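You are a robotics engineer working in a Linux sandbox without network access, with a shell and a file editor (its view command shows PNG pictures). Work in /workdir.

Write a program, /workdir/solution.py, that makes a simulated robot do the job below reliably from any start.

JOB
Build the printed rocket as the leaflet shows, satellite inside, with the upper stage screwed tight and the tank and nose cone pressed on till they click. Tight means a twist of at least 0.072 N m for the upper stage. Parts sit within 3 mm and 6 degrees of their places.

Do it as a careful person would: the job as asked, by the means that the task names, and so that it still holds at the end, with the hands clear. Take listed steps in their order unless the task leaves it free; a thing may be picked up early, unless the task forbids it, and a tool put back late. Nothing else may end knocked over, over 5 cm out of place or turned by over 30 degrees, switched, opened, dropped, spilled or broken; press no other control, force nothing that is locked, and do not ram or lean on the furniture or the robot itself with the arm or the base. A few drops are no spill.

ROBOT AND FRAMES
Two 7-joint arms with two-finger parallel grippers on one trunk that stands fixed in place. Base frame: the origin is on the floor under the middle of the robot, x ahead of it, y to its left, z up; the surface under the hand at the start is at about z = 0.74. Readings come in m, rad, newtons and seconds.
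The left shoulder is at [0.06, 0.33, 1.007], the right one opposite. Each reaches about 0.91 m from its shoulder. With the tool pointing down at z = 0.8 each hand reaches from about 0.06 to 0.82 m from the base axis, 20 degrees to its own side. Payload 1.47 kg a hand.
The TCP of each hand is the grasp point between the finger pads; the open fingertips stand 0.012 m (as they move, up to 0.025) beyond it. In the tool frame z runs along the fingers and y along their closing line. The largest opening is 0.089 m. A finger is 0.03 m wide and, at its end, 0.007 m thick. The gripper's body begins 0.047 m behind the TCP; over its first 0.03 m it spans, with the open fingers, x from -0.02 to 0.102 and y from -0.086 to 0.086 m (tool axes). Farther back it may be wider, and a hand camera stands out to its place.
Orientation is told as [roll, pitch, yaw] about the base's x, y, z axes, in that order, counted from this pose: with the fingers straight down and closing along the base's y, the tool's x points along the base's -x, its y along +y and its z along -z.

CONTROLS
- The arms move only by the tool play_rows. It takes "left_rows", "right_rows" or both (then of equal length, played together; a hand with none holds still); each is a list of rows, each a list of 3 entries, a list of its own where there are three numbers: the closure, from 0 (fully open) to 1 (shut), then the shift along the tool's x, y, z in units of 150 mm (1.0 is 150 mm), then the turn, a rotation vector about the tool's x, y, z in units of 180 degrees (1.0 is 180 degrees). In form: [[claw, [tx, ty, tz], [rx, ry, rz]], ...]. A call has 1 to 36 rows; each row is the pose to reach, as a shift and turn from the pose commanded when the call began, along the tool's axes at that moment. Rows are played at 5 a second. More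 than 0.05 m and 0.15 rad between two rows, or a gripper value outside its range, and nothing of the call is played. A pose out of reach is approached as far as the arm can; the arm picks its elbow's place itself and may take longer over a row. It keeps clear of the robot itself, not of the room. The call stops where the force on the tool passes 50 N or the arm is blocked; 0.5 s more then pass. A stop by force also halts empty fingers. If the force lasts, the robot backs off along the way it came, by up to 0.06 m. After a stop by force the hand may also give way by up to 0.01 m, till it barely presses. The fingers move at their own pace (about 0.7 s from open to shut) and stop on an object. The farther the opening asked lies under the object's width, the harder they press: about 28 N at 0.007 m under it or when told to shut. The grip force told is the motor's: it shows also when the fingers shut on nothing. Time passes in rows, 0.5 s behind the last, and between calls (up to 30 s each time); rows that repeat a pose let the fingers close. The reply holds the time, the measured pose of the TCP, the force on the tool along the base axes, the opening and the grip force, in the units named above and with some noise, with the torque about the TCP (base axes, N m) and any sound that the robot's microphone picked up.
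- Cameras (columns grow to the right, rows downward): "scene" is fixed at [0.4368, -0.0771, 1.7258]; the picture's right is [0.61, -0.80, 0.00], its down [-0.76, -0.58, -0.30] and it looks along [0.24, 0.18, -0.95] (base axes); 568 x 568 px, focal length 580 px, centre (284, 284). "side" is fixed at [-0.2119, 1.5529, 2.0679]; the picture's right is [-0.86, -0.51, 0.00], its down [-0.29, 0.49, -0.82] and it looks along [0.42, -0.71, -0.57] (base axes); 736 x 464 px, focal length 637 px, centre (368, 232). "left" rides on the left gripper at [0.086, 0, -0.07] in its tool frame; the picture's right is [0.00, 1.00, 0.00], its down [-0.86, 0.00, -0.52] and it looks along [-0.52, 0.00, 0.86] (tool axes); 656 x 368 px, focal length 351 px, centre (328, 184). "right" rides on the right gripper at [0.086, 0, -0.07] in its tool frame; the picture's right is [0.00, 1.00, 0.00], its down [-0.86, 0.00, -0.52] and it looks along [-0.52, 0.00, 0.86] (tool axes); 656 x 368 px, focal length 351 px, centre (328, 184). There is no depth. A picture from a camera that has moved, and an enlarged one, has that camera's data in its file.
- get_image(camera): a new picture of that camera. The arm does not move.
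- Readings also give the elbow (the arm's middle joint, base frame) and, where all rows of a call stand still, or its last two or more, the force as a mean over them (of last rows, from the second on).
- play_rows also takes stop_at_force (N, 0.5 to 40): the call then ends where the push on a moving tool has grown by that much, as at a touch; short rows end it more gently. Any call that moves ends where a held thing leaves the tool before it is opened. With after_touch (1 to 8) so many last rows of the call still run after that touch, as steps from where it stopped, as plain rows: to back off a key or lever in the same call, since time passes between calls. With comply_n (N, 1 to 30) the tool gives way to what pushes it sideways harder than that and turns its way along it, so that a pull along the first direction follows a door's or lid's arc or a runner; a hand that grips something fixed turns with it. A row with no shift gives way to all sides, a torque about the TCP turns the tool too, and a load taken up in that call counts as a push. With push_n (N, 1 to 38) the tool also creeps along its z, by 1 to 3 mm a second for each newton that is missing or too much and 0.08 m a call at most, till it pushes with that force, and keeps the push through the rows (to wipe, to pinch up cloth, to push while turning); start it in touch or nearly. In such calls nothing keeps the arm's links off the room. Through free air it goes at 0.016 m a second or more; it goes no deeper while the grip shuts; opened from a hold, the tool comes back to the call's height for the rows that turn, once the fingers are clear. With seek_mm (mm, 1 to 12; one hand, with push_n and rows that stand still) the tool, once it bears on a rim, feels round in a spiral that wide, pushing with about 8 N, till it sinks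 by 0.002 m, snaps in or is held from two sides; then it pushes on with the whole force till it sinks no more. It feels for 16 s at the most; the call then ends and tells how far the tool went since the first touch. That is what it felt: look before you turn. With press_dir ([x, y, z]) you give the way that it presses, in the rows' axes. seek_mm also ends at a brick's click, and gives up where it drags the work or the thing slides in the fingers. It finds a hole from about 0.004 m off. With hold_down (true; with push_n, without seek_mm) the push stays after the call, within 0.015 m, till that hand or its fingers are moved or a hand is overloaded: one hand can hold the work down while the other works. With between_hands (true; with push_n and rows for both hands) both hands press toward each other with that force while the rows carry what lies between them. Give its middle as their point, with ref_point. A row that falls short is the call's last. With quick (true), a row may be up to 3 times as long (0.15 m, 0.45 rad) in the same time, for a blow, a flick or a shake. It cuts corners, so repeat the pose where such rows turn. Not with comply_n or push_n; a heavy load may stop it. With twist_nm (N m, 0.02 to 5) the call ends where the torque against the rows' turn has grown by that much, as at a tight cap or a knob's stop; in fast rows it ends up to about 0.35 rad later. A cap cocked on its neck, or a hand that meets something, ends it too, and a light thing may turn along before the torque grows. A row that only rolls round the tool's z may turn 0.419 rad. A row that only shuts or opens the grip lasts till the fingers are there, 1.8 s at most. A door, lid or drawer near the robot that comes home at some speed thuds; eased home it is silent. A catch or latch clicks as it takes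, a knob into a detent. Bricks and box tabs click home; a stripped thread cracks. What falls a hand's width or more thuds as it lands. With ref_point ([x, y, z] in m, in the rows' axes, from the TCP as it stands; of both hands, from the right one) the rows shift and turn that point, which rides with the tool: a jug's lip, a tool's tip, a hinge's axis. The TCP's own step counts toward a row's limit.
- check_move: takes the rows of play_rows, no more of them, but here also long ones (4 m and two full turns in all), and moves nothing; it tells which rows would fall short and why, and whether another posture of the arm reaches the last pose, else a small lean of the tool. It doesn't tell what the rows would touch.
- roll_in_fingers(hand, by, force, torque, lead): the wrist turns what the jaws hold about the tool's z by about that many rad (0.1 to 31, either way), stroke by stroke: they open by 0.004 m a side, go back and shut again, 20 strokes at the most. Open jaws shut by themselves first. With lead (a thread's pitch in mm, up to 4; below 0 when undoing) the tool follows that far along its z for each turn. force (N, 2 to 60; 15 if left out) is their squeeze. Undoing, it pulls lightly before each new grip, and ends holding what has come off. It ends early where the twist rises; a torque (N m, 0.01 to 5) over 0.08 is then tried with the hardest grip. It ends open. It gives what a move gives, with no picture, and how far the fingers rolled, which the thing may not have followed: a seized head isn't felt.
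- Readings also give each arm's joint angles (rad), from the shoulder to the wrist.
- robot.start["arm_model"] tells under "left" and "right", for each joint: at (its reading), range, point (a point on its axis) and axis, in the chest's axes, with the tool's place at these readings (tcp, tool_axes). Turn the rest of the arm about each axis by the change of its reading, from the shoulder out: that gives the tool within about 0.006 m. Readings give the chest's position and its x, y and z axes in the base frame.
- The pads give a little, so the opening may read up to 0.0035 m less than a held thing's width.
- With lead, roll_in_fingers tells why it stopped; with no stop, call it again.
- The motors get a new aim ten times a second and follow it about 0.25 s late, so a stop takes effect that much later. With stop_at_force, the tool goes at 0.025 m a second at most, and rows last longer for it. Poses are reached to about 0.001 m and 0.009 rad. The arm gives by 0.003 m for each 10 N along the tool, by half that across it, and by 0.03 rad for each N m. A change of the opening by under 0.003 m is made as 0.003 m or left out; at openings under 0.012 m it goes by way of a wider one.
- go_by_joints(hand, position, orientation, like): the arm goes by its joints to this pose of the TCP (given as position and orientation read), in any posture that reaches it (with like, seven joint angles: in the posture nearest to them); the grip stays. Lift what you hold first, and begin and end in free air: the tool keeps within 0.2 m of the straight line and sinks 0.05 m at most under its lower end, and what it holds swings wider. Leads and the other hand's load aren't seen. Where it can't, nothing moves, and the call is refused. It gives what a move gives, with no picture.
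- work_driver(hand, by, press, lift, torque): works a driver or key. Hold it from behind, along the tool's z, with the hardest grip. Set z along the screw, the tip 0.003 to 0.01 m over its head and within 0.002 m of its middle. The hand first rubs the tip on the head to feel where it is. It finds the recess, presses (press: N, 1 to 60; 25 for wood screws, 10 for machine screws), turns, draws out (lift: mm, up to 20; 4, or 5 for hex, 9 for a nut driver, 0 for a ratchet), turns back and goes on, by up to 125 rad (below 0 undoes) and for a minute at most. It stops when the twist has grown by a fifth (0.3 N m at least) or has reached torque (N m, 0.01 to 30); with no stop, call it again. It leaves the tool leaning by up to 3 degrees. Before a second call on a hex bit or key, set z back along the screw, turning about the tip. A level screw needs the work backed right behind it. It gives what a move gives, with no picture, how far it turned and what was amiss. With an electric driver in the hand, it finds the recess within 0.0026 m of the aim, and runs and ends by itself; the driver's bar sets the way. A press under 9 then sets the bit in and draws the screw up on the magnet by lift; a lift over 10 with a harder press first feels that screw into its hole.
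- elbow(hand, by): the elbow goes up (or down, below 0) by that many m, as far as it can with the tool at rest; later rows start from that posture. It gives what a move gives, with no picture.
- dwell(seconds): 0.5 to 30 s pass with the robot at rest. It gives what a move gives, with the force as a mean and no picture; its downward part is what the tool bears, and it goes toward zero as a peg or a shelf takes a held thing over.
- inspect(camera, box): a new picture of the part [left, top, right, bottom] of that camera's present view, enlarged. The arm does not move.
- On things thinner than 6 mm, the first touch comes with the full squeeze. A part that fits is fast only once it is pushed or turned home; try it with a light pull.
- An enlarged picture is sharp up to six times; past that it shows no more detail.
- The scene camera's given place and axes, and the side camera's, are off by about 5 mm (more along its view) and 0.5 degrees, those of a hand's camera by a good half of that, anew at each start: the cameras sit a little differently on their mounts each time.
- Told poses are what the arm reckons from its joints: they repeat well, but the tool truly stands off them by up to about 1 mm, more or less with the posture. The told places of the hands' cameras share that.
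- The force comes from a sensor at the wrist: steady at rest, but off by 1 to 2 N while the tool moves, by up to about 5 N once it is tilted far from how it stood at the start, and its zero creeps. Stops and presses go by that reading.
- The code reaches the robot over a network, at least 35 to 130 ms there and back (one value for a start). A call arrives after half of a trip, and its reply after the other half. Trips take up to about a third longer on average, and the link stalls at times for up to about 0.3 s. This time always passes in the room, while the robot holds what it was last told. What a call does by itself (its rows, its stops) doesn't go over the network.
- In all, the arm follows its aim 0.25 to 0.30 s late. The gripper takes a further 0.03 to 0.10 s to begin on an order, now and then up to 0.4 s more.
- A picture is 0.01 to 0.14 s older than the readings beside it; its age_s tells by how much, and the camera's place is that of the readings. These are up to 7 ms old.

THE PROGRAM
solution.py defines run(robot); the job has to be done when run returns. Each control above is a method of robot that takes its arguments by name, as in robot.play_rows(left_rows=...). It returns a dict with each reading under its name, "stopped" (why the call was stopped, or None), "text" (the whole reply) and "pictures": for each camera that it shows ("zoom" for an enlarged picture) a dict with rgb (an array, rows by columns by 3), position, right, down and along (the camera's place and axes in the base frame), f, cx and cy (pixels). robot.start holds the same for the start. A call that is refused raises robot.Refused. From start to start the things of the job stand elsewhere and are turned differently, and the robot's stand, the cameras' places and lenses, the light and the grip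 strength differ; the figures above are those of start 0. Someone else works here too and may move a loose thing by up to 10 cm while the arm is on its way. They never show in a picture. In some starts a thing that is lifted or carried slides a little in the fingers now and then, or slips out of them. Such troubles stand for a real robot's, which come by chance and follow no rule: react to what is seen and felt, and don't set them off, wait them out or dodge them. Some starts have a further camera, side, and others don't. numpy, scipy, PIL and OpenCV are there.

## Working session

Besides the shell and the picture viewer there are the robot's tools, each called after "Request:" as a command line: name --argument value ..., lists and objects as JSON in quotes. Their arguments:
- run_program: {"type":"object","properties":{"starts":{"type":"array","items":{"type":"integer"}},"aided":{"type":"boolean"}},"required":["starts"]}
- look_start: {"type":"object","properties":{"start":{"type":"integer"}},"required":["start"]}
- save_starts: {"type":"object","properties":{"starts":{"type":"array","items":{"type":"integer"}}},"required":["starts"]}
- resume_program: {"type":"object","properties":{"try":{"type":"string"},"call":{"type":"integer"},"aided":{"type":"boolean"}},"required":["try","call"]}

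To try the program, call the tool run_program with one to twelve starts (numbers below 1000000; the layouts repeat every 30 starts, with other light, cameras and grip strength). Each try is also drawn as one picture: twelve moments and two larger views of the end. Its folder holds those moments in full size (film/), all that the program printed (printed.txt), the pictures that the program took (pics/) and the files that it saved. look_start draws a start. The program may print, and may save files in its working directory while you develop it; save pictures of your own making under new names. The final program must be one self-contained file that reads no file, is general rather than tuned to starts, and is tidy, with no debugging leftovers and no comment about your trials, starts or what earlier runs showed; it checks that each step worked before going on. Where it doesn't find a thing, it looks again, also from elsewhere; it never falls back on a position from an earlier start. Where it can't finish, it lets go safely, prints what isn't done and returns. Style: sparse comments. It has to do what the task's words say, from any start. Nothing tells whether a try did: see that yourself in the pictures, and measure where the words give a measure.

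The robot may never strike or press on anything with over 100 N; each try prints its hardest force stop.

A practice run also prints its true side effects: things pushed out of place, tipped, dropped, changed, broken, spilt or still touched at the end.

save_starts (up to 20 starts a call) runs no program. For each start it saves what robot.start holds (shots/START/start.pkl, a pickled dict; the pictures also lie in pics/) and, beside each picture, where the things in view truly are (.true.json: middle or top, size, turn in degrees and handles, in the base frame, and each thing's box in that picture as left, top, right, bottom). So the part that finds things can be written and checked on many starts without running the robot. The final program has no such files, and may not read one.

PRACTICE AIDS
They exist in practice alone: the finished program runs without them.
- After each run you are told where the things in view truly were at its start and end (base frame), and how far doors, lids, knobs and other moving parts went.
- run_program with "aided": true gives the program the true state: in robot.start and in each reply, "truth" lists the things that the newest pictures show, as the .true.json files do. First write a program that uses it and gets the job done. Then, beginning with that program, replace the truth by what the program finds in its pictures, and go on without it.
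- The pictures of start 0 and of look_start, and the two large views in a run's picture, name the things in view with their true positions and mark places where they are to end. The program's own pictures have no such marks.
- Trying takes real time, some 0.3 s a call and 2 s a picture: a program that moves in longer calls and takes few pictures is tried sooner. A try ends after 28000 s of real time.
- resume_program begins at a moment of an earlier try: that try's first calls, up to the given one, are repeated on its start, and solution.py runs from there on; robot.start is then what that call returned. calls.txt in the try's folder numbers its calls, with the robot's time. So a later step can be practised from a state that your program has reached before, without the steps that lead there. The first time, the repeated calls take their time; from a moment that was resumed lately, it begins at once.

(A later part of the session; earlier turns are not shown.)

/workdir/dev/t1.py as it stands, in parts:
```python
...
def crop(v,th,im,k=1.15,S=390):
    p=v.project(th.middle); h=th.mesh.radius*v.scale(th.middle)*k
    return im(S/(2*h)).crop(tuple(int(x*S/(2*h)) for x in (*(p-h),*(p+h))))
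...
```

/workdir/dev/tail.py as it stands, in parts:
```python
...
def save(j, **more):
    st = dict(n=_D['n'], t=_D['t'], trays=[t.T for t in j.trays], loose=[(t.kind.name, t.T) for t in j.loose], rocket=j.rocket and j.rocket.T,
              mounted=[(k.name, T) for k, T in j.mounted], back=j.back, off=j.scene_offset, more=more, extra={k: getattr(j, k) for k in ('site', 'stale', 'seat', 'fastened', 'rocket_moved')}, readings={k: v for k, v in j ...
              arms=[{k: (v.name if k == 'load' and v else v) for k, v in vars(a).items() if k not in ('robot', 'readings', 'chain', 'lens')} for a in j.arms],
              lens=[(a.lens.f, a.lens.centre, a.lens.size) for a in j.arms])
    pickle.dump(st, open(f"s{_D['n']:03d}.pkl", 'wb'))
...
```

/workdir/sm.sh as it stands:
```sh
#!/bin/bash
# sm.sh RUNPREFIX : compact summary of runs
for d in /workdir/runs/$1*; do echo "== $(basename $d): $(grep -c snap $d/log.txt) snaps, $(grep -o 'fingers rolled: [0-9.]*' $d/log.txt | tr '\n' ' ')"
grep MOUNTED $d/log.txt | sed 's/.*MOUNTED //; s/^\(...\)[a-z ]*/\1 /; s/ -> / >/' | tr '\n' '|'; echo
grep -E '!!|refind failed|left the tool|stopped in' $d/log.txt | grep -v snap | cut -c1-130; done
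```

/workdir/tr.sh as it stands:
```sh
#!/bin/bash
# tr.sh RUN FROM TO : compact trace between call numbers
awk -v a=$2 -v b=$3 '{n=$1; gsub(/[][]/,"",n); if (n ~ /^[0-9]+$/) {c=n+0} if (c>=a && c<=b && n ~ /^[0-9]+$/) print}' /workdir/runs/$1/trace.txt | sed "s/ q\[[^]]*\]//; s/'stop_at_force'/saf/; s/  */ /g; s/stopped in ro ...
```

Request:
run_program --starts '[4,5,6,7,8,9,10,11]'

```text
start 4: the program ran to its end; ended at 738 s after 301 calls; force stops 0; side effects: none; picture: runs/026_start4/film.png
truly, at the start (base frame, m): rocket stand middle [0.631, -0.054, 0.783], turned -171.0 degrees; rocket fin middle [0.563, 0.217, 0.766], turned -90.0 degrees; rocket fin middle [0.647, 0.217, 0.766], turned -90.0 degrees; rocket fin middle [0.563, 0.127, 0.766], turned -90.0 degrees; rocket fin middle [0.647, 0.127, 0.766], turned -90.0 degrees; rocket booster middle [0.7, 0.22, 0.785], turned 0.0 degrees; rocket booster middle [0.7, 0.13, 0.785], turned 0.0 degrees; rocket collar middle [0.695, -0.339, 0.75], turned -8.0 degrees; model satellite middle [0.541, -0.265, 0.756], turned -90.0 degrees; fuel tank middle [0.69, -0.232, 0.768], turned -94.0 degrees; upper stage middle [0.609, -0.242, 0.764], turned -141.0 degrees; nose cone middle [0.605, -0.317, 0.773], turned -90.0 degrees; rocket section tray middle [0.625, -0.265, 0.747], turned -90.0 degrees; fin tray middle [0.625, 0.175, 0.748], turned -90.0 degrees
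truly, at the end (base frame, m): rocket stand middle [0.399, -0.001, 0.783], turned 135.0 degrees; rocket fin middle [0.4, -0.04, 0.79], turned -90.0 degrees; rocket fin middle [0.399, 0.037, 0.79], turned 90.0 degrees; rocket fin middle [0.361, -0.002, 0.79], turned -180.0 degrees; rocket fin middle [0.438, -0.001, 0.79], turned 0.0 degrees; rocket booster middle [0.42, -0.023, 0.839], turned -46.0 degrees; rocket booster middle [0.379, 0.02, 0.839], turned 134.0 degrees; rocket collar middle [0.4, -0.001, 0.88], turned 54.0 degrees; model satellite middle [0.4, -0.002, 0.93], turned -61.0 degrees; fuel tank middle [0.399, -0.001, 0.856], turned 134.0 degrees; upper stage middle [0.399, -0.001, 0.906], turned -98.0 degrees; nose cone middle [0.399, -0.001, 0.948], turned -88.0 degrees
Setback: the booster does not go in.
Setback: the booster does not go in.
Setback: the booster is no longer where it was.
Setback: the upper stage is no longer where it was.
The rocket is built.

start 5: the program ran to its end; ended at 627 s after 252 calls; force stops 0; side effects: none; picture: runs/026_start5/film.png
truly, at the start (base frame, m): rocket stand middle [0.63, -0.003, 0.783], turned -7.0 degrees; rocket fin middle [0.613, 0.266, 0.766], turned -90.0 degrees; rocket fin middle [0.697, 0.266, 0.766], turned -90.0 degrees; rocket fin middle [0.613, 0.176, 0.766], turned -90.0 degrees; rocket fin middle [0.697, 0.176, 0.766], turned -90.0 degrees; rocket booster middle [0.75, 0.27, 0.785], turned 0.0 degrees; rocket booster middle [0.75, 0.18, 0.785], turned 0.0 degrees; rocket collar middle [0.729, -0.257, 0.75], turned -85.0 degrees; model satellite middle [0.576, -0.224, 0.756], turned -85.0 degrees; fuel tank middle [0.716, -0.162, 0.786], turned -80.0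 degrees; upper stage middle [0.64, -0.19, 0.764], turned -173.0 degrees; nose cone middle [0.636, -0.24, 0.762], turned 160.0 degrees; fin tray middle [0.675, 0.225, 0.748], turned -90.0 degrees; teal t-shirt middle [0.807, -0.552, 0.788], its own corners (two of the hem, then the upper outer ends) [[0.713, -0.561, 0.747], [0.817, -0.534, 0.746], [0.726, -0.682, 0.756], [0.738, -0.493, 0.745]], the middle of its top edge [0.917, -0.585, 0.749], 12% lying open; wash basket middle [0.815, -0.575, 0.782], turned -90.0 degrees
truly, at the end (base frame, m): rocket stand middle [0.417, -0.003, 0.783], turned -49.0 degrees; rocket fin middle [0.414, -0.041, 0.79], turned -94.0 degrees; rocket fin middle [0.42, 0.036, 0.79], turned 86.0 degrees; rocket fin middle [0.378, 0.0, 0.79], turned 176.0 degrees; rocket fin middle [0.455, -0.005, 0.79], turned -4.0 degrees; rocket booster middle [0.436, -0.025, 0.839], turned -50.0 degrees; rocket booster middle [0.398, 0.02, 0.839], turned 130.0 degrees; rocket collar middle [0.417, -0.003, 0.88], turned -91.0 degrees; model satellite middle [0.417, -0.002, 0.93], turned -27.0 degrees; fuel tank middle [0.417, -0.003, 0.856], turned -50.0 degrees; upper stage middle [0.417, -0.003, 0.906], turned -165.0 degrees; nose cone middle [0.417, -0.003, 0.948], turned -164.0 degrees
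Setback: the stand is no longer where it was.
The rocket is built.

start 6: the program ran to its end; ended at 553 s after 234 calls; force stops 0; side effects: none; picture: runs/026_start6/film.png
truly, at the start (base frame, m): rocket stand middle [0.6, 0.053, 0.783], turned 38.0 degrees; rocket fin middle [0.613, 0.316, 0.766], turned -90.0 degrees; rocket fin middle [0.697, 0.316, 0.766], turned -90.0 degrees; rocket fin middle [0.613, 0.226, 0.766], turned -90.0 degrees; rocket fin middle [0.697, 0.226, 0.766], turned -90.0 degrees; rocket booster middle [0.75, 0.32, 0.785], turned 0.0 degrees; rocket booster middle [0.75, 0.23, 0.785], turned 0.0 degrees; rocket collar middle [0.735, -0.239, 0.75], turned 152.0 degrees; model satellite middle [0.579, -0.171, 0.756], turned -89.0 degrees; fuel tank middle [0.724, -0.119, 0.786], turned -84.0 degrees; upper stage middle [0.653, -0.129, 0.764], turned -134.0 degrees; nose cone middle [0.636, -0.226, 0.762], turned 69.0 degrees
truly, at the end (base frame, m): rocket stand middle [0.429, -0.001, 0.783], turned 43.0 degrees; rocket fin middle [0.427, -0.04, 0.79], turned -92.0 degrees; rocket fin middle [0.467, -0.003, 0.79], turned -2.0 degrees; rocket fin middle [0.43, 0.038, 0.79], turned 88.0 degrees; rocket fin middle [0.39, 0.0, 0.79], turned 178.0 degrees; rocket booster middle [0.406, -0.021, 0.839], turned -138.0 degrees; rocket booster middle [0.451, 0.019, 0.839], turned 42.0 degrees; rocket collar middle [0.429, -0.001, 0.88], turned 160.0 degrees; model satellite middle [0.428, -0.001, 0.93], turned -52.0 degrees; fuel tank middle [0.429, -0.001, 0.856], turned 42.0 degrees; upper stage middle [0.429, -0.001, 0.906], turned -134.0 degrees; nose cone middle [0.429, -0.001, 0.948], turned -70.0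 degrees
Setback: the tank is no longer where it was.
The rocket is built.

start 7: the program ran to its end; ended at 557 s after 260 calls; force stops 0; side effects: none; picture: runs/026_start7/film.png
truly, at the start (base frame, m): rocket stand middle [0.71, 0.067, 0.783], turned -179.0 degrees; rocket fin middle [0.622, 0.31, 0.766], turned -89.0 degrees; rocket fin middle [0.706, 0.311, 0.766], turned -89.0 degrees; rocket fin middle [0.623, 0.22, 0.766], turned -89.0 degrees; rocket fin middle [0.707, 0.221, 0.766], turned -89.0 degrees; rocket booster middle [0.759, 0.316, 0.785], turned 1.0 degrees; rocket booster middle [0.76, 0.226, 0.785], turned 1.0 degrees; rocket collar middle [0.738, -0.235, 0.75], turned -112.0 degrees; model satellite middle [0.587, -0.17, 0.756], turned -87.0 degrees; fuel tank middle [0.73, -0.113, 0.786], turned -82.0 degrees; upper stage middle [0.651, -0.154, 0.764], turned 143.0 degrees; nose cone middle [0.623, -0.231, 0.762], turned -107.0 degrees
truly, at the end (base frame, m): rocket stand middle [0.438, -0.002, 0.783], turned -133.0 degrees; rocket fin middle [0.439, -0.041, 0.79], turned -88.0 degrees; rocket fin middle [0.476, 0.0, 0.79], turned 2.0 degrees; rocket fin middle [0.437, 0.037, 0.79], turned 92.0 degrees; rocket fin middle [0.399, -0.004, 0.79], turned -178.0 degrees; rocket booster middle [0.418, -0.024, 0.839], turned -133.0 degrees; rocket booster middle [0.459, 0.02, 0.839], turned 47.0 degrees; rocket collar middle [0.438, -0.002, 0.88], turned -12.0 degrees; model satellite middle [0.438, -0.001, 0.93], turned -57.0 degrees; fuel tank middle [0.438, -0.002, 0.856], turned 47.0 degrees; upper stage middle [0.438, -0.002, 0.906], turned 180.0 degrees; nose cone middle [0.438, -0.002, 0.948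], turned -106.0 degrees
Setback: the fin slipped out of the fingers.
The rocket is built.

start 8: the program ran to its end; ended at 540 s after 233 calls; force stops 0; side effects: none; picture: runs/026_start8/film.png
truly, at the start (base frame, m): rocket stand middle [0.568, -0.051, 0.783], turned -124.0 degrees; rocket fin middle [0.561, 0.217, 0.766], turned -87.0 degrees; rocket fin middle [0.645, 0.22, 0.766], turned -87.0 degrees; rocket fin middle [0.565, 0.127, 0.766], turned -87.0 degrees; rocket fin middle [0.649, 0.13, 0.766], turned -87.0 degrees; rocket booster middle [0.698, 0.226, 0.785], turned 3.0 degrees; rocket booster middle [0.702, 0.137, 0.785], turned 3.0 degrees; rocket collar middle [0.691, -0.313, 0.75], turned -90.0 degrees; model satellite middle [0.541, -0.265, 0.756], turned -90.0 degrees; fuel tank middle [0.687, -0.217, 0.786], turned -85.0 degrees; upper stage middle [0.605, -0.213, 0.764], turned -90.0 degrees; nose cone middle [0.611, -0.288, 0.762], turned 136.0 degrees; rocket section tray middle [0.625, -0.265, 0.747], turned -90.0 degrees
truly, at the end (base frame, m): rocket stand middle [0.399, -0.004, 0.783], turned -147.0 degrees; rocket fin middle [0.361, 0.005, 0.79], turned 168.0 degrees; rocket fin middle [0.437, -0.012, 0.79], turned -12.0 degrees; rocket fin middle [0.407, 0.034, 0.79], turned 78.0 degrees; rocket fin middle [0.391, -0.041, 0.79], turned -102.0 degrees; rocket booster middle [0.374, -0.02, 0.839], turned -148.0 degrees; rocket booster middle [0.424, 0.012, 0.839], turned 32.0 degrees; rocket collar middle [0.399, -0.004, 0.88], turned 30.0 degrees; model satellite middle [0.399, -0.004, 0.93], turned -13.0 degrees; fuel tank middle [0.399, -0.004, 0.856], turned -148.0 degrees; upper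 stage middle [0.399, -0.004, 0.906], turned -106.0 degrees; nose cone middle [0.399, -0.004, 0.948], turned -175.0 degrees
The rocket is built.

start 9: the program ran to its end; ended at 603 s after 251 calls; force stops 0; side effects: none; picture: runs/026_start9/film.png
truly, at the start (base frame, m): rocket stand middle [0.67, 0.008, 0.783], turned -94.0 degrees; rocket fin middle [0.613, 0.266, 0.766], turned -90.0 degrees; rocket fin middle [0.697, 0.266, 0.766], turned -90.0 degrees; rocket fin middle [0.613, 0.176, 0.766], turned -90.0 degrees; rocket fin middle [0.697, 0.176, 0.766], turned -90.0 degrees; rocket booster middle [0.75, 0.27, 0.785], turned 0.0 degrees; rocket booster middle [0.75, 0.18, 0.785], turned 0.0 degrees; rocket collar middle [0.747, -0.264, 0.75], turned -87.0 degrees; model satellite middle [0.595, -0.223, 0.756], turned -87.0 degrees; fuel tank middle [0.739, -0.168, 0.786], turned -82.0 degrees; upper stage middle [0.61, -0.299, 0.764], turned 59.0 degrees; nose cone middle [0.692, -0.27, 0.762], turned -27.0 degrees; rocket section tray middle [0.679, -0.219, 0.747], turned -87.0 degrees
truly, at the end (base frame, m): rocket stand middle [0.445, -0.005, 0.783], turned -130.0 degrees; rocket fin middle [0.442, 0.034, 0.79], turned 95.0 degrees; rocket fin middle [0.407, -0.009, 0.79], turned -175.0 degrees; rocket fin middle [0.449, -0.043, 0.79], turned -85.0 degrees; rocket fin middle [0.484, -0.001, 0.79], turned 5.0 degrees; rocket booster middle [0.464, 0.019, 0.839], turned 51.0 degrees; rocket booster middle [0.427, -0.028, 0.839], turned -129.0 degrees; rocket collar middle [0.445, -0.005, 0.88], turned -36.0 degrees; model satellite middle [0.446, -0.005, 0.93], turned -73.0 degrees; fuel tank middle [0.445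, -0.005, 0.856], turned -129.0 degrees; upper stage middle [0.445, -0.005, 0.906], turned 64.0 degrees; nose cone middle [0.445, -0.005, 0.948], turned -94.0 degrees
Setback: the fin slipped out of the fingers.
The rocket is built.

start 10: the program ran to its end; ended at 630 s after 279 calls; force stops 0; side effects: none; picture: runs/026_start10/film.png
truly, at the start (base frame, m): rocket stand middle [0.593, 0.05, 0.783], turned -91.0 degrees; rocket fin middle [0.578, 0.311, 0.766], turned -90.0 degrees; rocket fin middle [0.662, 0.312, 0.766], turned -90.0 degrees; rocket fin middle [0.578, 0.221, 0.766], turned -90.0 degrees; rocket fin middle [0.662, 0.222, 0.766], turned -90.0 degrees; rocket booster middle [0.715, 0.315, 0.785], turned 0.0 degrees; rocket booster middle [0.715, 0.225, 0.785], turned 0.0 degrees; rocket collar middle [0.671, -0.21, 0.75], turned -89.0 degrees; model satellite middle [0.52, -0.165, 0.756], turned -89.0 degrees; fuel tank middle [0.665, -0.114, 0.786], turned -84.0 degrees; upper stage middle [0.582, -0.152, 0.764], turned -2.0 degrees; nose cone middle [0.567, -0.213, 0.762], turned 32.0 degrees; rocket section tray middle [0.604, -0.163, 0.747], turned -89.0 degrees; fin tray middle [0.64, 0.27, 0.748], turned -90.0 degrees
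truly, at the end (base frame, m): rocket stand middle [0.388, -0.003, 0.783], turned -141.0 degrees; rocket fin middle [0.384, -0.041, 0.79], turned -96.0 degrees; rocket fin middle [0.426, -0.007, 0.79], turned -6.0 degrees; rocket fin middle [0.392, 0.036, 0.79], turned 84.0 degrees; rocket fin middle [0.349, 0.001, 0.79], turned 174.0 degrees; rocket booster middle [0.365, -0.021, 0.839], turned -142.0 degrees; rocket booster middle [0.412, 0.016, 0.839], turned 38.0 degrees; rocket collar middle [0.388, -0.002, 0.88], turned -66.0 degrees; model satellite middle [0.388, -0.003, 0.93], turned -46.0 degrees; fuel tank middle [0.388, -0.003, 0.856], turned -142.0 degrees; upper stage middle [0.388, -0.003, 0.906], turned 31.0 degrees; nose cone middle [0.388, -0.003, 0.948], turned 147.0 degrees
Setback: the stand is no longer where it was.
Setback: the fin slipped out of the fingers.
The rocket is built.

start 11: the program ran to its end; ended at 577 s after 245 calls; force stops 0; side effects: none; picture: runs/026_start11/film.png
truly, at the start (base frame, m): rocket stand middle [0.573, 0.005, 0.783], turned 135.0 degrees; rocket fin middle [0.563, 0.267, 0.766], turned -90.0 degrees; rocket fin middle [0.647, 0.267, 0.766], turned -90.0 degrees; rocket fin middle [0.563, 0.177, 0.766], turned -90.0 degrees; rocket fin middle [0.647, 0.177, 0.766], turned -90.0 degrees; rocket booster middle [0.7, 0.27, 0.785], turned 0.0 degrees; rocket booster middle [0.7, 0.18, 0.785], turned 0.0 degrees; rocket collar middle [0.66, -0.233, 0.75], turned -10.0 degrees; model satellite middle [0.541, -0.215, 0.756], turned -90.0 degrees; fuel tank middle [0.667, -0.158, 0.768], turned 12.0 degrees; upper stage middle [0.605, -0.163, 0.764], turned -90.0 degrees;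 nose cone middle [0.572, -0.261, 0.762], turned -158.0 degrees; fin tray middle [0.625, 0.225, 0.748], turned -90.0 degrees; rocket section tray middle [0.625, -0.215, 0.747], turned -90.0 degrees
truly, at the end (base frame, m): rocket stand middle [0.397, 0.002, 0.783], turned 42.0 degrees; rocket fin middle [0.399, 0.04, 0.79], turned 87.0 degrees; rocket fin middle [0.359, 0.003, 0.79], turned 177.0 degrees; rocket fin middle [0.395, -0.037, 0.79], turned -93.0 degrees; rocket fin middle [0.436, 0.0, 0.79], turned -3.0 degrees; rocket booster middle [0.42, 0.022, 0.839], turned 42.0 degrees; rocket booster middle [0.375, -0.018, 0.839], turned -138.0 degrees; rocket collar middle [0.398, 0.002, 0.88], turned 121.0 degrees; model satellite middle [0.397, 0.002, 0.93], turned -48.0 degrees; fuel tank middle [0.397, 0.002, 0.856], turned -138.0 degrees; upper stage middle [0.397, 0.002, 0.906], turned -98.0 degrees; nose cone middle [0.397, 0.002, 0.948], turned 118.0 degrees
The rocket is built.
```

```bash
cd /workdir; ./sm.sh 026
```

```text
== 026_start10: 2 snaps, fingers rolled: 12.566 
fin 1.3 >1.3|fin 0.1 >0.1|fin 0.0 >0.0|fin 0.7 >0.7|tan 1.7 >1.7|boo -0.9 >-0.9|boo -0.1 >-0.1|col 0.3 >0.3|upp 6.5 >6.5|sat 6.3 >-0.3|nos 1.2 >1.2|
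[29 64s] refind failed stand
[29 64s] !! the stand is no longer where it was
[63 128s]     go_by_joints stopped (left hand): the held thing left the tool; the commanded pose is now the measured one []
[63 128s] !! the fin slipped out of the fingers
== 026_start11: 2 snaps, fingers rolled: 12.462 
fin 1.0 >1.0|fin 1.5 >1.5|fin -0.6 >-0.6|fin 1.5 >1.5|tan 0.6 >0.6|boo -1.0 >-1.0|boo -1.1 >-1.1|col 0.0 >0.0|upp 6.0 >6.0|sat 5.0 >-2.8|nos 1.7 >1.7|
[163 346s] refind failed nose cone
== 026_start4: 2 snaps, fingers rolled: 12.217 
fin 1.4 >1.4|fin 1.0 >1.0|fin 1.0 >1.0|fin 0.1 >0.1|tan 0.9 >0.9|boo -0.6 >-0.6|boo -0.4 >-0.4|col 0.4 >0.4|upp 6.0 >6.0|sat 7.0 >-0.6|nos 1.2 >1.2|
[160 348s] !! the booster does not go in
[180 436s] !! the booster does not go in
[187 444s] refind failed booster
[187 444s] !! the booster is no longer where it was
[244 568s] refind failed upper stage
[244 568s] !! the upper stage is no longer where it was
== 026_start5: 2 snaps, fingers rolled: 12.217 
fin 0.0 >0.0|fin 44.6 >1.4|fin 0.1 >0.1|fin 0.1 >0.1|tan 1.3 >1.3|boo -0.5 >-0.5|boo -0.6 >-0.6|col -0.1 >-0.1|upp 6.7 >6.7|sat 5.8 >-2.2|nos 2.1 >2.1|
[10 25s] refind failed stand
[10 25s] !! the stand is no longer where it was
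[190 432s] refind failed nose cone
== 026_start6: 2 snaps, fingers rolled: 12.374 
fin 1.1 >1.1|fin 0.2 >0.2|fin 21.1 1.0 >1.0|fin 1.6 >1.6|tan 1.7 >1.7|boo -0.8 >-0.8|boo -0.7 >-0.7|col 0.5 >0.5|upp 6.1 >6.1|sat 5.7 >-0.3|nos 1.1 >1.1|
[102 197s] refind failed tank
[102 197s] !! the tank is no longer where it was
== 026_start7: 2 snaps, fingers rolled: 11.868 
fin -0.1 >-0.1|fin 0.2 >0.2|fin 1.3 >1.3|fin 45.6 >1.2|tan 1.4 >1.4|boo -0.0 >-0.0|boo 0.3 >0.3|col 0.1 >0.1|upp 6.2 >6.2|sat 0.5 >0.5|nos 1.0 >1.0|
[74 139s]     go_by_joints stopped (left hand): the held thing left the tool; the commanded pose is now the measured one ['heard: 
[74 139s] !! the fin slipped out of the fingers
[100 179s] !! go_by_joints was refused: it found no way there; nothing moved
[214 460s] refind failed nose cone
== 026_start8: 2 snaps, fingers rolled: 12.566 
fin 0.1 >0.1|fin 0.1 >0.1|fin 0.7 >0.7|fin 0.6 >0.6|tan 1.7 >1.7|boo -0.5 >-0.5|boo -0.6 >-0.6|col 0.8 >0.8|upp 6.3 >6.3|sat 5.6 >-0.4|nos 6.9 >0.6|
== 026_start9: 2 snaps, fingers rolled: 12.549 
fin 9.6 1.3 >1.3|fin 1.5 >1.5|fin 35.4 -0.7 >-0.7|fin 35.5 3.1 >3.1|tan 1.3 >1.3|boo 39.9 33.9 >1.4|boo -1.2 >-1.2|col 0.5 >0.5|upp 5.8 >5.8|sat 6.7 >0.4|nos 2.1 >2.1|
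[72 148s]     go_by_joints stopped (left hand): the held thing left the tool; the commanded pose is now the measured one []
[72 148s] !! the fin slipped out of the fingers
```

```bash
cd /workdir; ./tr.sh 026_start4 133 188 165 | cut -c1-165
```

```text
 133 271.9 l play [399.4 -1.7 916.1][ 0. -0.2 45.9] w59.6 F[0. 0. 0.] 
[134] rocket 0.86 moved [-0.4 -0.3 0. ][0. 0. 0.]
 135 274.1 l play [399.5 -1.8 916.1][ 0.1 -0.2 45.9] w34.4 F[-0.2 0.1 0. ] 
 136 275.0 l play [399.2 -1.4 928.8][ 0. -0.2 45.9] w34.4 F[-0.3 -0.2 0. ] 
 137 277.2 l go_b [712.2 130.1 929.2][-0. 0.1 0.3] w34.4 F[ 0. -0.5 -0.2] 
 138 278.6 l play [712.1 129.8 869.1][0.1 0. 0.4] w34.4 F[ 0. -0.1 0. ] 
[139] refind booster 0.74 moved [ 0.44 -0.42 0.1 ] 0.2 [705.5 129.6 744.2][-0.1 -0. 0.5]
[139] refind booster 0.73 moved [-0.29 -0.4 -0.38] 0.4 [705. 219.8 743.8][-0. -0. 0.7]
[139] grip booster [705.5 129.6 744.2][-0.1 -0. 0.5] G [ 7. 0. 75.][180. 0. 180.] 34
 140 281.9 l play {saf: 5} [712.1 129.9 819.3][0.1 0. 0.4] w34.4 F[-0.2 0.1 0.4] 
 141 282.9 l play [712.2 129.8 819.5][0.1 0. 0.4] w20.0 F[-0.2 0.1 0.7] 
 142 284.2 l play {saf: 8} [712.8 129.6 839.3][0.1 0. 0.4] w20.0 F[-0.1 0.4 -0.2] 
 143 286.4 l go_b [693.6 135.4 999.5][0. 0. 0.4] w20.0 F[0. 0.2 0. ] 
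 144 290.4 l go_b [365.2 31.3 999.4][ 0.4 0.2 135.4] w19.6 F[ 0.1 -0.2 0. ] 
 145 291.6 l play [365.9 32.1 923.5][ 0.2 0.2 135.8] w19.6 F[ 0.1 0.2 -0.2] 
[146] load booster 0.52 slid [0.86 0.11 0.29] [-0.45 -0.23 -1.49]
[146] rocket 0.82 moved [ 0.3 -0.3 -0.2][-0.1 -0. 0. ]
 147 296.9 l play {saf: 3} [369.4 27.9 917.6][ -0.3 -0.1 134. ] w19.6 F[-0.3 0. 0.1] 
[147] before [ 0. 0.2 44. ][ 0. -0.4 -0.2]
 148 298.7 l play {saf: 3} [369.7 28.1 913.4][ -0.3 0.1 134. ] w19.6 F[-0.2 0.1 0.6] STOP 6 
[148] felt True [-0.3 -0.1 39.8][ 0. -0.2 -0.1] F [-0.2 0.1 0.6]
 149 306.6 l play {'push_n': 5, 'seek_mm': 3, 'press_dir': [np.float64(-0.000999999833333342), np.float64(0.004999976666703334), np.float64(0.9999870000323334)]} [37
 150 308.0 l play {saf: 9} [370.7 30.8 923.9][ -0.2 1.4 135.5] w19.6 F[-0.1 -0.1 -0.2] 
[151] load booster 0.47 slid [ 0.04 0.06 -0.17] [-0.05 0.23 -0.43]
[151] rocket 0.81 moved [-0.2 -0. 0.1][ 0. 0. -0.1]
 152 314.3 l play {saf: 3} [369.6 28.3 916.7][ -0.4 0.2 133.8] w19.6 F[0. 0. 0.] 
[152] before [-0.3 -0.1 43.2][-0.1 0.1 0.2]
 153 316.0 l play {saf: 3} [369.6 28.1 913.3][ -0.4 0.2 133.8] w19.6 F[0.1 0.2 0.6] STOP 6 
[153] felt True [-0.4 0.1 39.8][-0.1 0.1 0.2] F [0.1 0.2 0.6]
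 154 326.8 l play {'push_n': 5, 'seek_mm': 3, 'press_dir': [np.float64(-0.0029999955000020243), np.float64(0.0069999113337542666), np.float64(0.9999710002136658)]} [
 155 328.2 l play {saf: 9} [368.5 29.8 922.9][ -0.6 1.1 134.6] w19.6 F[ 0. -0.2 -0.3] 
[156] load booster 0.51 slid [ 0.02 -0.25 -0.36] [ 0.13 0.17 -0.02]
[156] rocket 0.77 moved [ 0.1 -0.4 0.4][-0. 0.1 0.2]
 157 334.0 l play {saf: 3} [368.4 28.5 917.4][ -0.1 -0.2 133.9] w19.6 F[0.2 0. 0.1] 
[157] before [ 0.9 0.9 43.8][ 0.1 -0.2 0.1]
 158 335.8 l play {saf: 3} [368.9 28.4 913.2][ -0.1 -0.1 133.9] w19.6 F[0.1 0. 0.8] STOP 6 
[158] felt True [ 0.3 0.6 39.6][ 0.1 -0.1 0.1] F [0.1 0. 0.8]
 159 346.8 l play {'push_n': 5, 'seek_mm': 3, 'press_dir': [np.float64(0.0019999986666669337), np.float64(0.0019999946666709335), np.float64(0.9999960000053334)]} [3
 160 348.2 l play {saf: 9} [367.2 31. 922.9][ -0.4 1.5 134.8] w19.6 F[ 0.3 -0.3 0. ] 
 161 350.4 l play {saf: 9} [365.7 30.8 963. ][ -0.4 1.5 134.8] w19.6 F[ 0.4 -0.3 -0.1] 
 162 351.3 l play [365. 32.1 943. ][ -0.3 0. 133.5] w19.6 F[ 0.3 -0.2 0. ] 
 163 352.1 l play [364.3 33.5 923.4][ 0. -0.3 133.5] w19.6 F[ 0.1 -0.1 0.2] 
[164] load booster 0.53 slid [ 0.52 -0.51 -0.73] [-0.04 0.29 -9.35]
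[164] rocket 0.79 moved [ 0.7 -0.3 -0.3][ 0. -0.1 0.8]
 165 358.0 l play {saf: 3} [365.6 34.2 922.7][ -0.3 -0.6 125.5] w19.6 F[ 0.1 -0.1 -0.1] 
[166] load booster 0.58 slid [ 0.04 -0.07 -0.08] [ 0.09 0.03 -0.14]
[166] rocket 0.79 moved [-0.1 0.1 -0.1][-0. 0. -0.]
 167 364.3 l play {saf: 3} [369.8 29.2 916.7][ 0. -0.2 125.1] w19.6 F[0.4 0. 0.3] 
[167] before [-0.9 0.7 44.3][ 0.2 0.2 -0. ]
 168 365.8 l play {saf: 3} [370. 29.5 913.1][ 0. -0.2 125.1] w19.6 F[ 0.2 -0.3 0.6] STOP 5 
[168] felt True [-0.9 0.4 40.7][ 0.2 0.2 -0. ] F [ 0.2 -0.3 0.6]
 169 383.0 l play {'push_n': 5, 'seek_mm': 3, 'press_dir': [np.float64(0.0029999955000020247), np.float64(-0.0), np.float64(0.9999955000033748)]} [366.8 34.5 912.9][
 170 384.2 l play {saf: 9} [366.9 36.2 919.2][ 0. -0.2 126.4] w19.6 F[ 0.2 -0.2 -0.2] 
[171] load booster 0.59 slid [-0.04 0.21 -0.1 ] [-0.11 0.22 0.43]
[171] rocket 0.79 moved [-0. 0.1 0.1][ 0. 0.1 -0.1]
 172 390.5 l play {saf: 3} [369.9 29.3 916.7][ -0.3 -0.6 125.3] w19.6 F[0.2 0.1 0.1] 
[172] before [-0.7 0.3 44.2][-0. 0. -0.1]
 173 392.0 l play {saf: 3} [370.1 29.1 913. ][ -0.4 -0.5 125.4] w19.6 F[0.4 0. 0.6] STOP 5 
[173] felt True [-1.1 0.2 40.5][-0.1 0.1 0. ] F [0.4 0. 0.6]
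 174 409.2 l play {'push_n': 5, 'seek_mm': 3, 'press_dir': [np.float64(0.008999878500492074), np.float64(0.006999659337702241), np.float64(0.999935001365655)]} [369.
 175 410.4 l play {saf: 9} [369. 34.6 920. ][ -0.2 -0.5 126.3] w19.6 F[ 0.3 0.1 -0.1] 
[176] load booster 0.59 slid [-0.07 -0.26 -0.02] [ 0.04 0.14 -0.13]
[176] rocket 0.78 moved [ 0.2 0.3 -0.1][-0. -0. 0.1]
 177 415.8 l play {saf: 3} [370. 29.6 915.8][ -0.3 -0.8 125.2] w19.6 F[ 0.2 -0.1 0.2] 
[177] before [-0.5 -0.6 43.3][-0.1 -0. -0.2]
 178 417.3 l play {saf: 3} [370.4 29.3 913.3][ -0.3 -0.8 125.2] w19.6 F[0.4 0.3 0.6] STOP 5 
[178] felt True [-1. -0.6 40.8][-0.1 -0. -0.2] F [0.4 0.3 0.6]
 179 434.5 l play {'push_n': 5, 'seek_mm': 3, 'press_dir': [np.float64(0.013999542671148512), np.float64(0.004999489176737622), np.float64(0.9998895028516754)]} [369
 180 435.7 l play {saf: 9} [369.5 34.9 919.5][ -0.4 -1.2 126.6] w19.6 F[ 0. 0.2 -0.2] 
 181 437.0 l go_b [388.7 207.7 834.4][ -0.2 -0.9 138.7] w19.6 F[ 0.2 0.2 -0.1] 
 182 440.0 l play {saf: 3} [388.9 207.1 815.1][ -0.2 -0.9 138.7] w19.6 F[0.2 0.1 0.5] STOP 12 
 183 441.0 l play [388.9 207.1 815.1][ -0.2 -0.9 138.7] w32.4 F[0.1 0.1 0.4] 
 184 442.0 l play [388.7 207. 865.4][ -0.3 -0.8 138.7] w32.4 F[0.1 0.2 0.1] 
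 185 442.9 l play [388.8 206.8 865.2][ -0.2 -0.9 138.7] w32.4 F[0.3 0.2 0.1] 
 186 443.9 l play [388.8 205.5 865.6][ 0. -0.2 150.1] w32.4 F[0.5 0.1 0. ] 
[187] refind booster False
 188 448.2 l go_b [362. 28.6 939.9][ 0.2 -0.1 -30. ] w32.4 F[0.3 0.1 0. ] 
```

```bash
cd /workdir; rm -f v/a.png; python3 - <<'E'
from PIL import Image
fs=['o146','o166','o187']
import glob
ims=[Image.open(f'runs/026_start4/{f}.png').crop((178,0,478,368)).resize((540,662),Image.BICUBIC) for f in fs]
o=Image.new('RGB',(540*len(ims),662))
for i,m in enumerate(ims): o.paste(m,(540*i,0))
o.save('v/a.png')
E
./tr.sh 026_start4 188 225 165 | cut -c1-150 | grep -v "^ *[0-9]* [0-9.]* . \(go_b\|play \[\)"
```

```text
[189] rocket 0.75 moved [ 0.2 0. -0.5][ 0.1 -0.2 0.4]
[198] refind booster 0.61 moved [-0.37 0.78 -0.02] 0.3 [394.4 202.3 740. ][ -0. 0.1 126.1]
[198] grip booster [394.4 202.3 740. ][ -0. 0.1 126.1] G [ 7. 0. 75.][180. 0. 180.] 34
 199 474.1 l play {saf: 5} [390.3 208.4 815.4][ -0.3 0. 126. ] w32.4 F[0.5 0. 0.2] 
 201 476.5 l play {saf: 8} [390.7 207.3 835.6][ -0.3 0. 126. ] w20.0 F[ 0.5 -0.1 0.2] 
[203] load booster 0.77 slid [0.12 0.22 0.2 ] [-0.09 0.01 -0.5 ]
[203] rocket 0.78 moved [ 0.1 -0.2 0.6][-0.1 0.1 -0.2]
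 204 481.4 l play {saf: 3} [368.9 28.5 917.7][ -0.2 -0.2 136.5] w20.0 F[ 0.4 0. -0.1] 
[204] before [-0.2 0. 43.8][ 0.3 -0.1 0.2]
 205 488.9 l play {saf: 3} [368.6 28.5 873.3][ -0.2 -0.2 136.5] w20.0 F[0.3 0.1 0.9] STOP 35 
[205] felt True [ 0. 0.2 -0.6][ 0.3 -0.1 0.2] F [0.3 0.1 0.9]
[208] rocket 0.75 moved [-0. 0.2 -0.4][ 0. -0. -0.6]
[213] refind booster 0.74 moved [-0.43 0.22 0.08] 0.4 [705.3 219.7 743.9][-0. -0. 0.4]
[213] grip booster [705.3 219.7 743.9][-0. -0. 0.4] G [ 7. 0. 75.][180. 0. 180.] 34
 214 502.9 l play {saf: 5} [712.2 219.6 818.6][ 0.2 -0.3 0.3] w34.7 F[0.4 0.1 0.2] 
 216 505.4 l play {saf: 8} [712. 219.5 839.5][0.2 0.2 0.3] w20.0 F[0.3 0. 0.1] 
[219] load booster 0.75 slid [-0.47 0.1 -0.26] [-0.16 -0.03 -0.19]
[219] rocket 0.77 moved [0.1 0.9 0.6][ 0.1 -0. 0.7]
 220 517.1 l play {saf: 3} [429.7 -30.1 918.3][ 0.1 0.5 -43.6] w20.0 F[ 0.4 -0.1 0.1] 
[220] before [ 0.6 0.3 44.4][ 0.2 0.3 -0.2]
 221 524.5 l play {saf: 3} [429.6 -29.7 873.6][ -0.2 0.2 -43.1] w20.0 F[-0.1 0.1 0.7] STOP 34 
[221] felt True [ 0.7 0.1 -0.4][-0.1 -0.1 0.4] F [-0.1 0.1 0.7]
[224] rocket 0.75 moved [-0.3 -0.2 -0.5][ 0. -0. -0.4]
```

View /workdir/v/a.png

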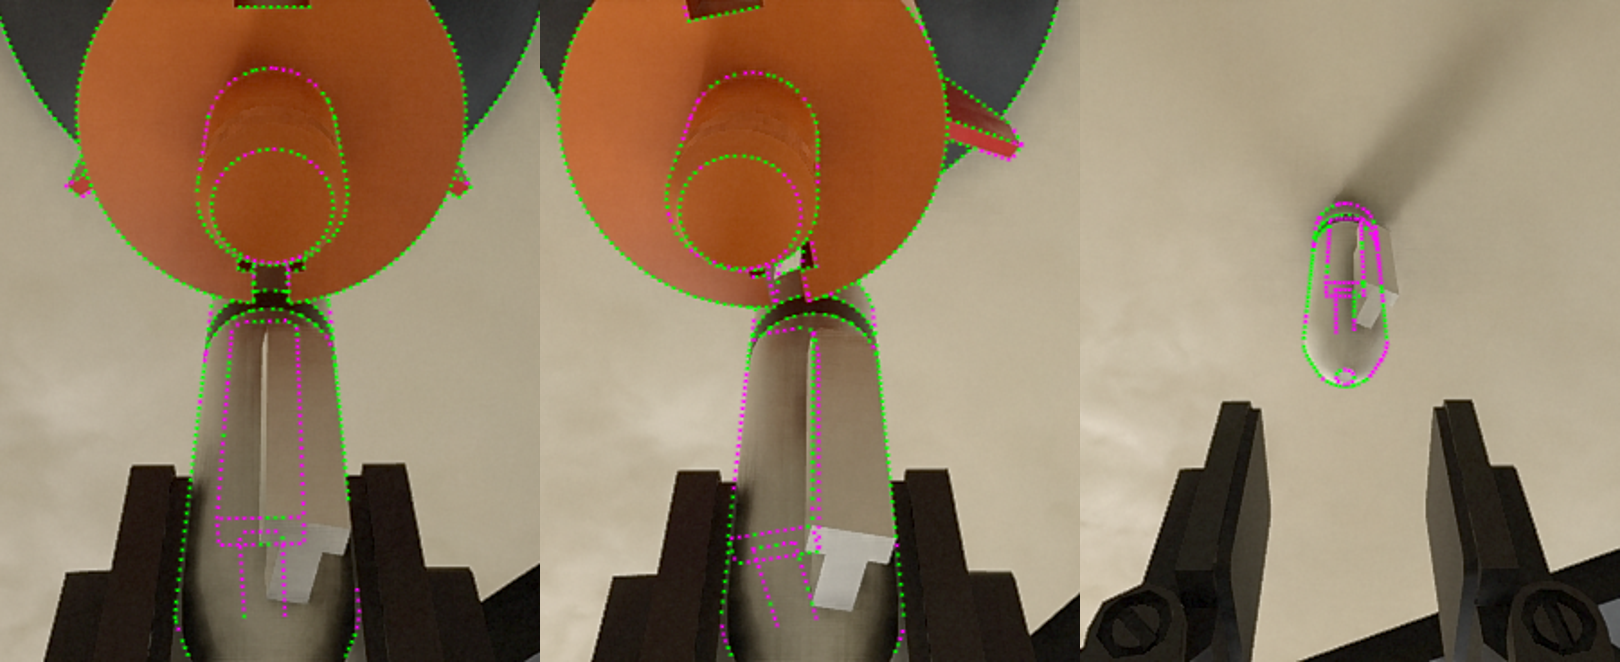

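```bash
cd /workdir; for r in 026_start7:74 026_start9:72 026_start10:63; do n=${r#*:}; ./tr.sh ${r%:*} $((n-6)) $((n+8)) 150 | grep -v refind; grep -A8 "^$((n+1))" runs/${r%:*}/trace.txt | head -0; echo; done; for r in 4 5 6 7 8 9 10 11; do echo "== $r"; grep -h -E "\] load " runs/026_start$r/trace.txt | python3 -c "
import sys,re
for l in sys.stdin:
    v=[float(x) for x in re.findall(r'-?\d+\.\d*',l)]
    if max(map(abs,v[1:4]))>2 or max(map(abs,v[4:]))>3.5 or v[0]<.65: print(l.strip())"; done | grep -v "booster 0.[45]"
```

```text
[68] grip fin [622.7 333.4 744.2][ 0. -0.1 -89.4] G [27. 0. 48.6][180. 0. 180.] 18
 69 131.0 l play [623.1 306.6 832.2][ 0.2 0. -89.2] w18.8 F[0. 0.2 0.1] 
 70 133.2 l play {saf: 5} [622.5 306.6 792.1][ 0.2 0. -89.2] w18.8 F[0.1 0.2 0.2] 
 71 134.2 l play [623. 306.8 793.6][ -0. -0.2 -89.2] w4.0 F[-0.1 -0.1 1.6] 
 72 135.6 l play {saf: 8} [622.9 306.6 813.1][ 0. -0.1 -89.2] w4.0 F[ 0.1 0.2 -0.2] 
 73 137.0 l play [623.3 305.7 902.6][ -0.1 -0.1 -89.2] w4.0 F[ 0.2 0. -0.6] 
 74 139.0 l go_b [440.9 -49.8 902.4][ 0.3 0.5 -86.1] w0.0 F[0. 0.3 0.2] stopped the held thing left the tool; the commanded pose is now the measured [
 75 141.5 l go_b [ 329.6 550.3 1019.9][ 0. -0.1 -68.9] w0.0 F[0.2 0.2 0.1] 
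 82 151.9 r play [ 329.6 -550.6 1019.7][-0.1 -0.1 68.8] w60.8 F[ 0.1 -0.1 -0.1] 

 66 133.7 l play [497.8 1.1 892. ][-0.2 16.1 0.4] w18.8 F[ 0.2 -0.2 0. ] 
 67 139.4 l go_b [610.9 263.7 832. ][ 0.1 0.2 -88.9] w18.8 F[-0.3 0.1 0. ] 
[68] grip fin [612.6 290. 744.1][ 0.1 -0.1 -89.8] G [27. 0. 48.6][180. 0. 180.] 18
 69 142.2 l play {saf: 5} [612. 262.9 792.7][ 0. 0.2 -89.5] w18.8 F[-0.3 0.1 -0.1] 
 70 143.2 l play [611.9 263. 792.7][ 0.4 0. -89.5] w4.0 F[0.3 0.3 0. ] 
 71 144.6 l play {saf: 8} [612.3 262.4 812.5][ 0.4 0. -89.5] w4.0 F[-0.3 0.1 -0.1] 
 72 148.2 l go_b [450.7 51.7 870. ][ 0.2 0.2 100.8] w0.0 F[-0.5 -0.5 0.1] stopped the held thing left the tool; the commanded pose is now the measured
 73 151.3 l go_b [ 329.5 549.9 1020.4][ 0. 0. -68.8] w0.0 F[-0.1 0.3 -0.1] 
 78 159.8 l play [ 330. 550.1 1019.9][ 0. 0. -68.8] w18.2 F[-0.2 0. 0. ] 
 79 163.5 l go_b [458.8 56. 839.7][ -0.3 0. 109.1] w18.2 F[-0.2 0. -0.1] 
[80] grip fin [468.3 32.3 751.3][ -0. -0. 108.3] G [27. 0. 48.6][180. 0. 180.] 18

 57 117.8 l go_b [578. 216.9 831.3][ -0.3 0.3 -89.1] w18.1 F[ 0. -0.4 0.1] 
[58] grip fin [578.7 246.1 744.2][ 0.1 -0.1 -89.4] G [27. 0. 48.6][180. 0. 180.] 18
 59 119.2 l play [579.2 219. 831.9][ 0.1 0. -89.6] w18.1 F[ 0.2 -0.2 0.1] 
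 60 121.4 l play {saf: 5} [578.9 220. 793.4][ 0.1 0.1 -89.6] w18.1 F[ 0. -0.3 0.2] 
 61 122.4 l play [579.2 219.7 793.5][ 0.2 0.1 -89.3] w4.0 F[ 0.2 -0.1 0.3] 
 62 124.6 l play {saf: 8} [578.8 219.7 813. ][ 0.2 0. -89.3] w4.0 F[ 0.3 -0.1 0.1] 
 63 128.1 l go_b [403.7 55. 869.9][ -0.2 0.3 102.5] w0.0 F[-0.6 -0.3 -0.1] stopped the held thing left the tool; the commanded pose is now the measure
 64 131.3 l go_b [ 329.4 550.1 1020.2][ -0.3 0. -68.7] w0.0 F[ 0.4 -0.2 0.5] 
 69 141.3 r play [ 330. -549.7 1019.3][-0.2 0.2 68.7] w60.9 F[ 0.4 -0.3 0.4] 
 70 145.3 r go_b [285.4 100.6 827.8][ -0.2 1.8 -49.3] w60.9 F[ 0.4 -0.9 0. ] 
 71 146.1 r play [286.1 99.3 808.8][ -0.3 1.8 -49.4] w60.9 F[0.4 0. 0.1] 

== 4
[79] load fin 0.75 slid [-1.37 -0.43  4.65] [-0.21 -3.17  0.17]
== 5
[75] load fin 0.73 slid [ 2.07 -0.33 -2.15] [-0.11 -0.14  0.86]
[213] load satellite 0.70 slid [-1.98 -0.    2.87] [0.5  2.33 0.  ]
[229] load nose cone 0.61 slid [-0.95 -0.63  0.01] [-0.02 -0.37 -0.04]
== 6
[43] load fin 0.74 slid [ 2.97 -0.5  -1.32] [-0.09 -0.29  0.26]
[74] load fin 0.77 slid [ 2.09  0.24 -1.59] [ 0.27 -0.59  0.11]
[211] load nose cone 0.64 slid [-0.82  0.1   0.72] [-0.01 -0.25 -0.03]
== 7
[89] load fin 0.61 slid [0.19 0.89 0.52] [0.55 0.36 0.26]
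[91] load fin 0.69 slid [-3.1  -1.71  2.64] [ 0.66  0.36 -0.08]
[104] load fin 0.79 slid [1.01 0.49 2.89] [-0.15  2.62 -0.35]
[236] load nose cone 0.61 slid [-2.17  0.04  1.09] [-0.13  0.61 -0.31]
== 8
[179] load upper stage 0.71 slid [-0.89 -0.45  3.94] [-0.2  -0.25 -0.  ]
[208] load nose cone 0.77 slid [ 0.4   0.61 -2.16] [ 0.21 -0.56  0.47]
[210] load nose cone 0.62 slid [-1.46 -0.16  0.46] [-0.01 -0.41 -0.04]
[223] load nose cone 0.90 slid [-2.44 -0.5   0.51] [-0.14  2.63 -0.  ]
== 9
[104] load fin 0.68 slid [-0.57 -0.47  3.64] [-0.45 -1.54  0.29]
[147] load booster 0.67 slid [ 0.99 -0.93 -2.68] [ -1.64  -1.08 -10.4 ]
[226] load nose cone 0.71 slid [ 0.17 -1.38 -0.09] [ 0.45 -4.4   1.02]
== 10
[79] load fin 0.56 slid [-1.51 -1.18  0.84] [-0.31 -0.72  0.2 ]
[91] load fin 0.80 slid [-1.58 -0.34  4.72] [-0.02 -4.18  0.38]
[138] load fin 0.76 slid [-0.59  0.49  3.07] [ 0.3  -3.08 -1.35]
[158] load tank 0.67 slid [-0.16  0.02  6.67] [0.43 0.25 2.18]
[189] load booster 0.74 slid [ 0.8  -0.73 -0.46] [  0.36  -0.25 -12.82]
[257] load nose cone 0.60 slid [-0.63 -0.95  0.86] [-0.13 -0.13 -0.3 ]
== 11
[203] load satellite 0.75 slid [-3.41  0.81  2.76] [ 0.24  2.52 -0.01]
```

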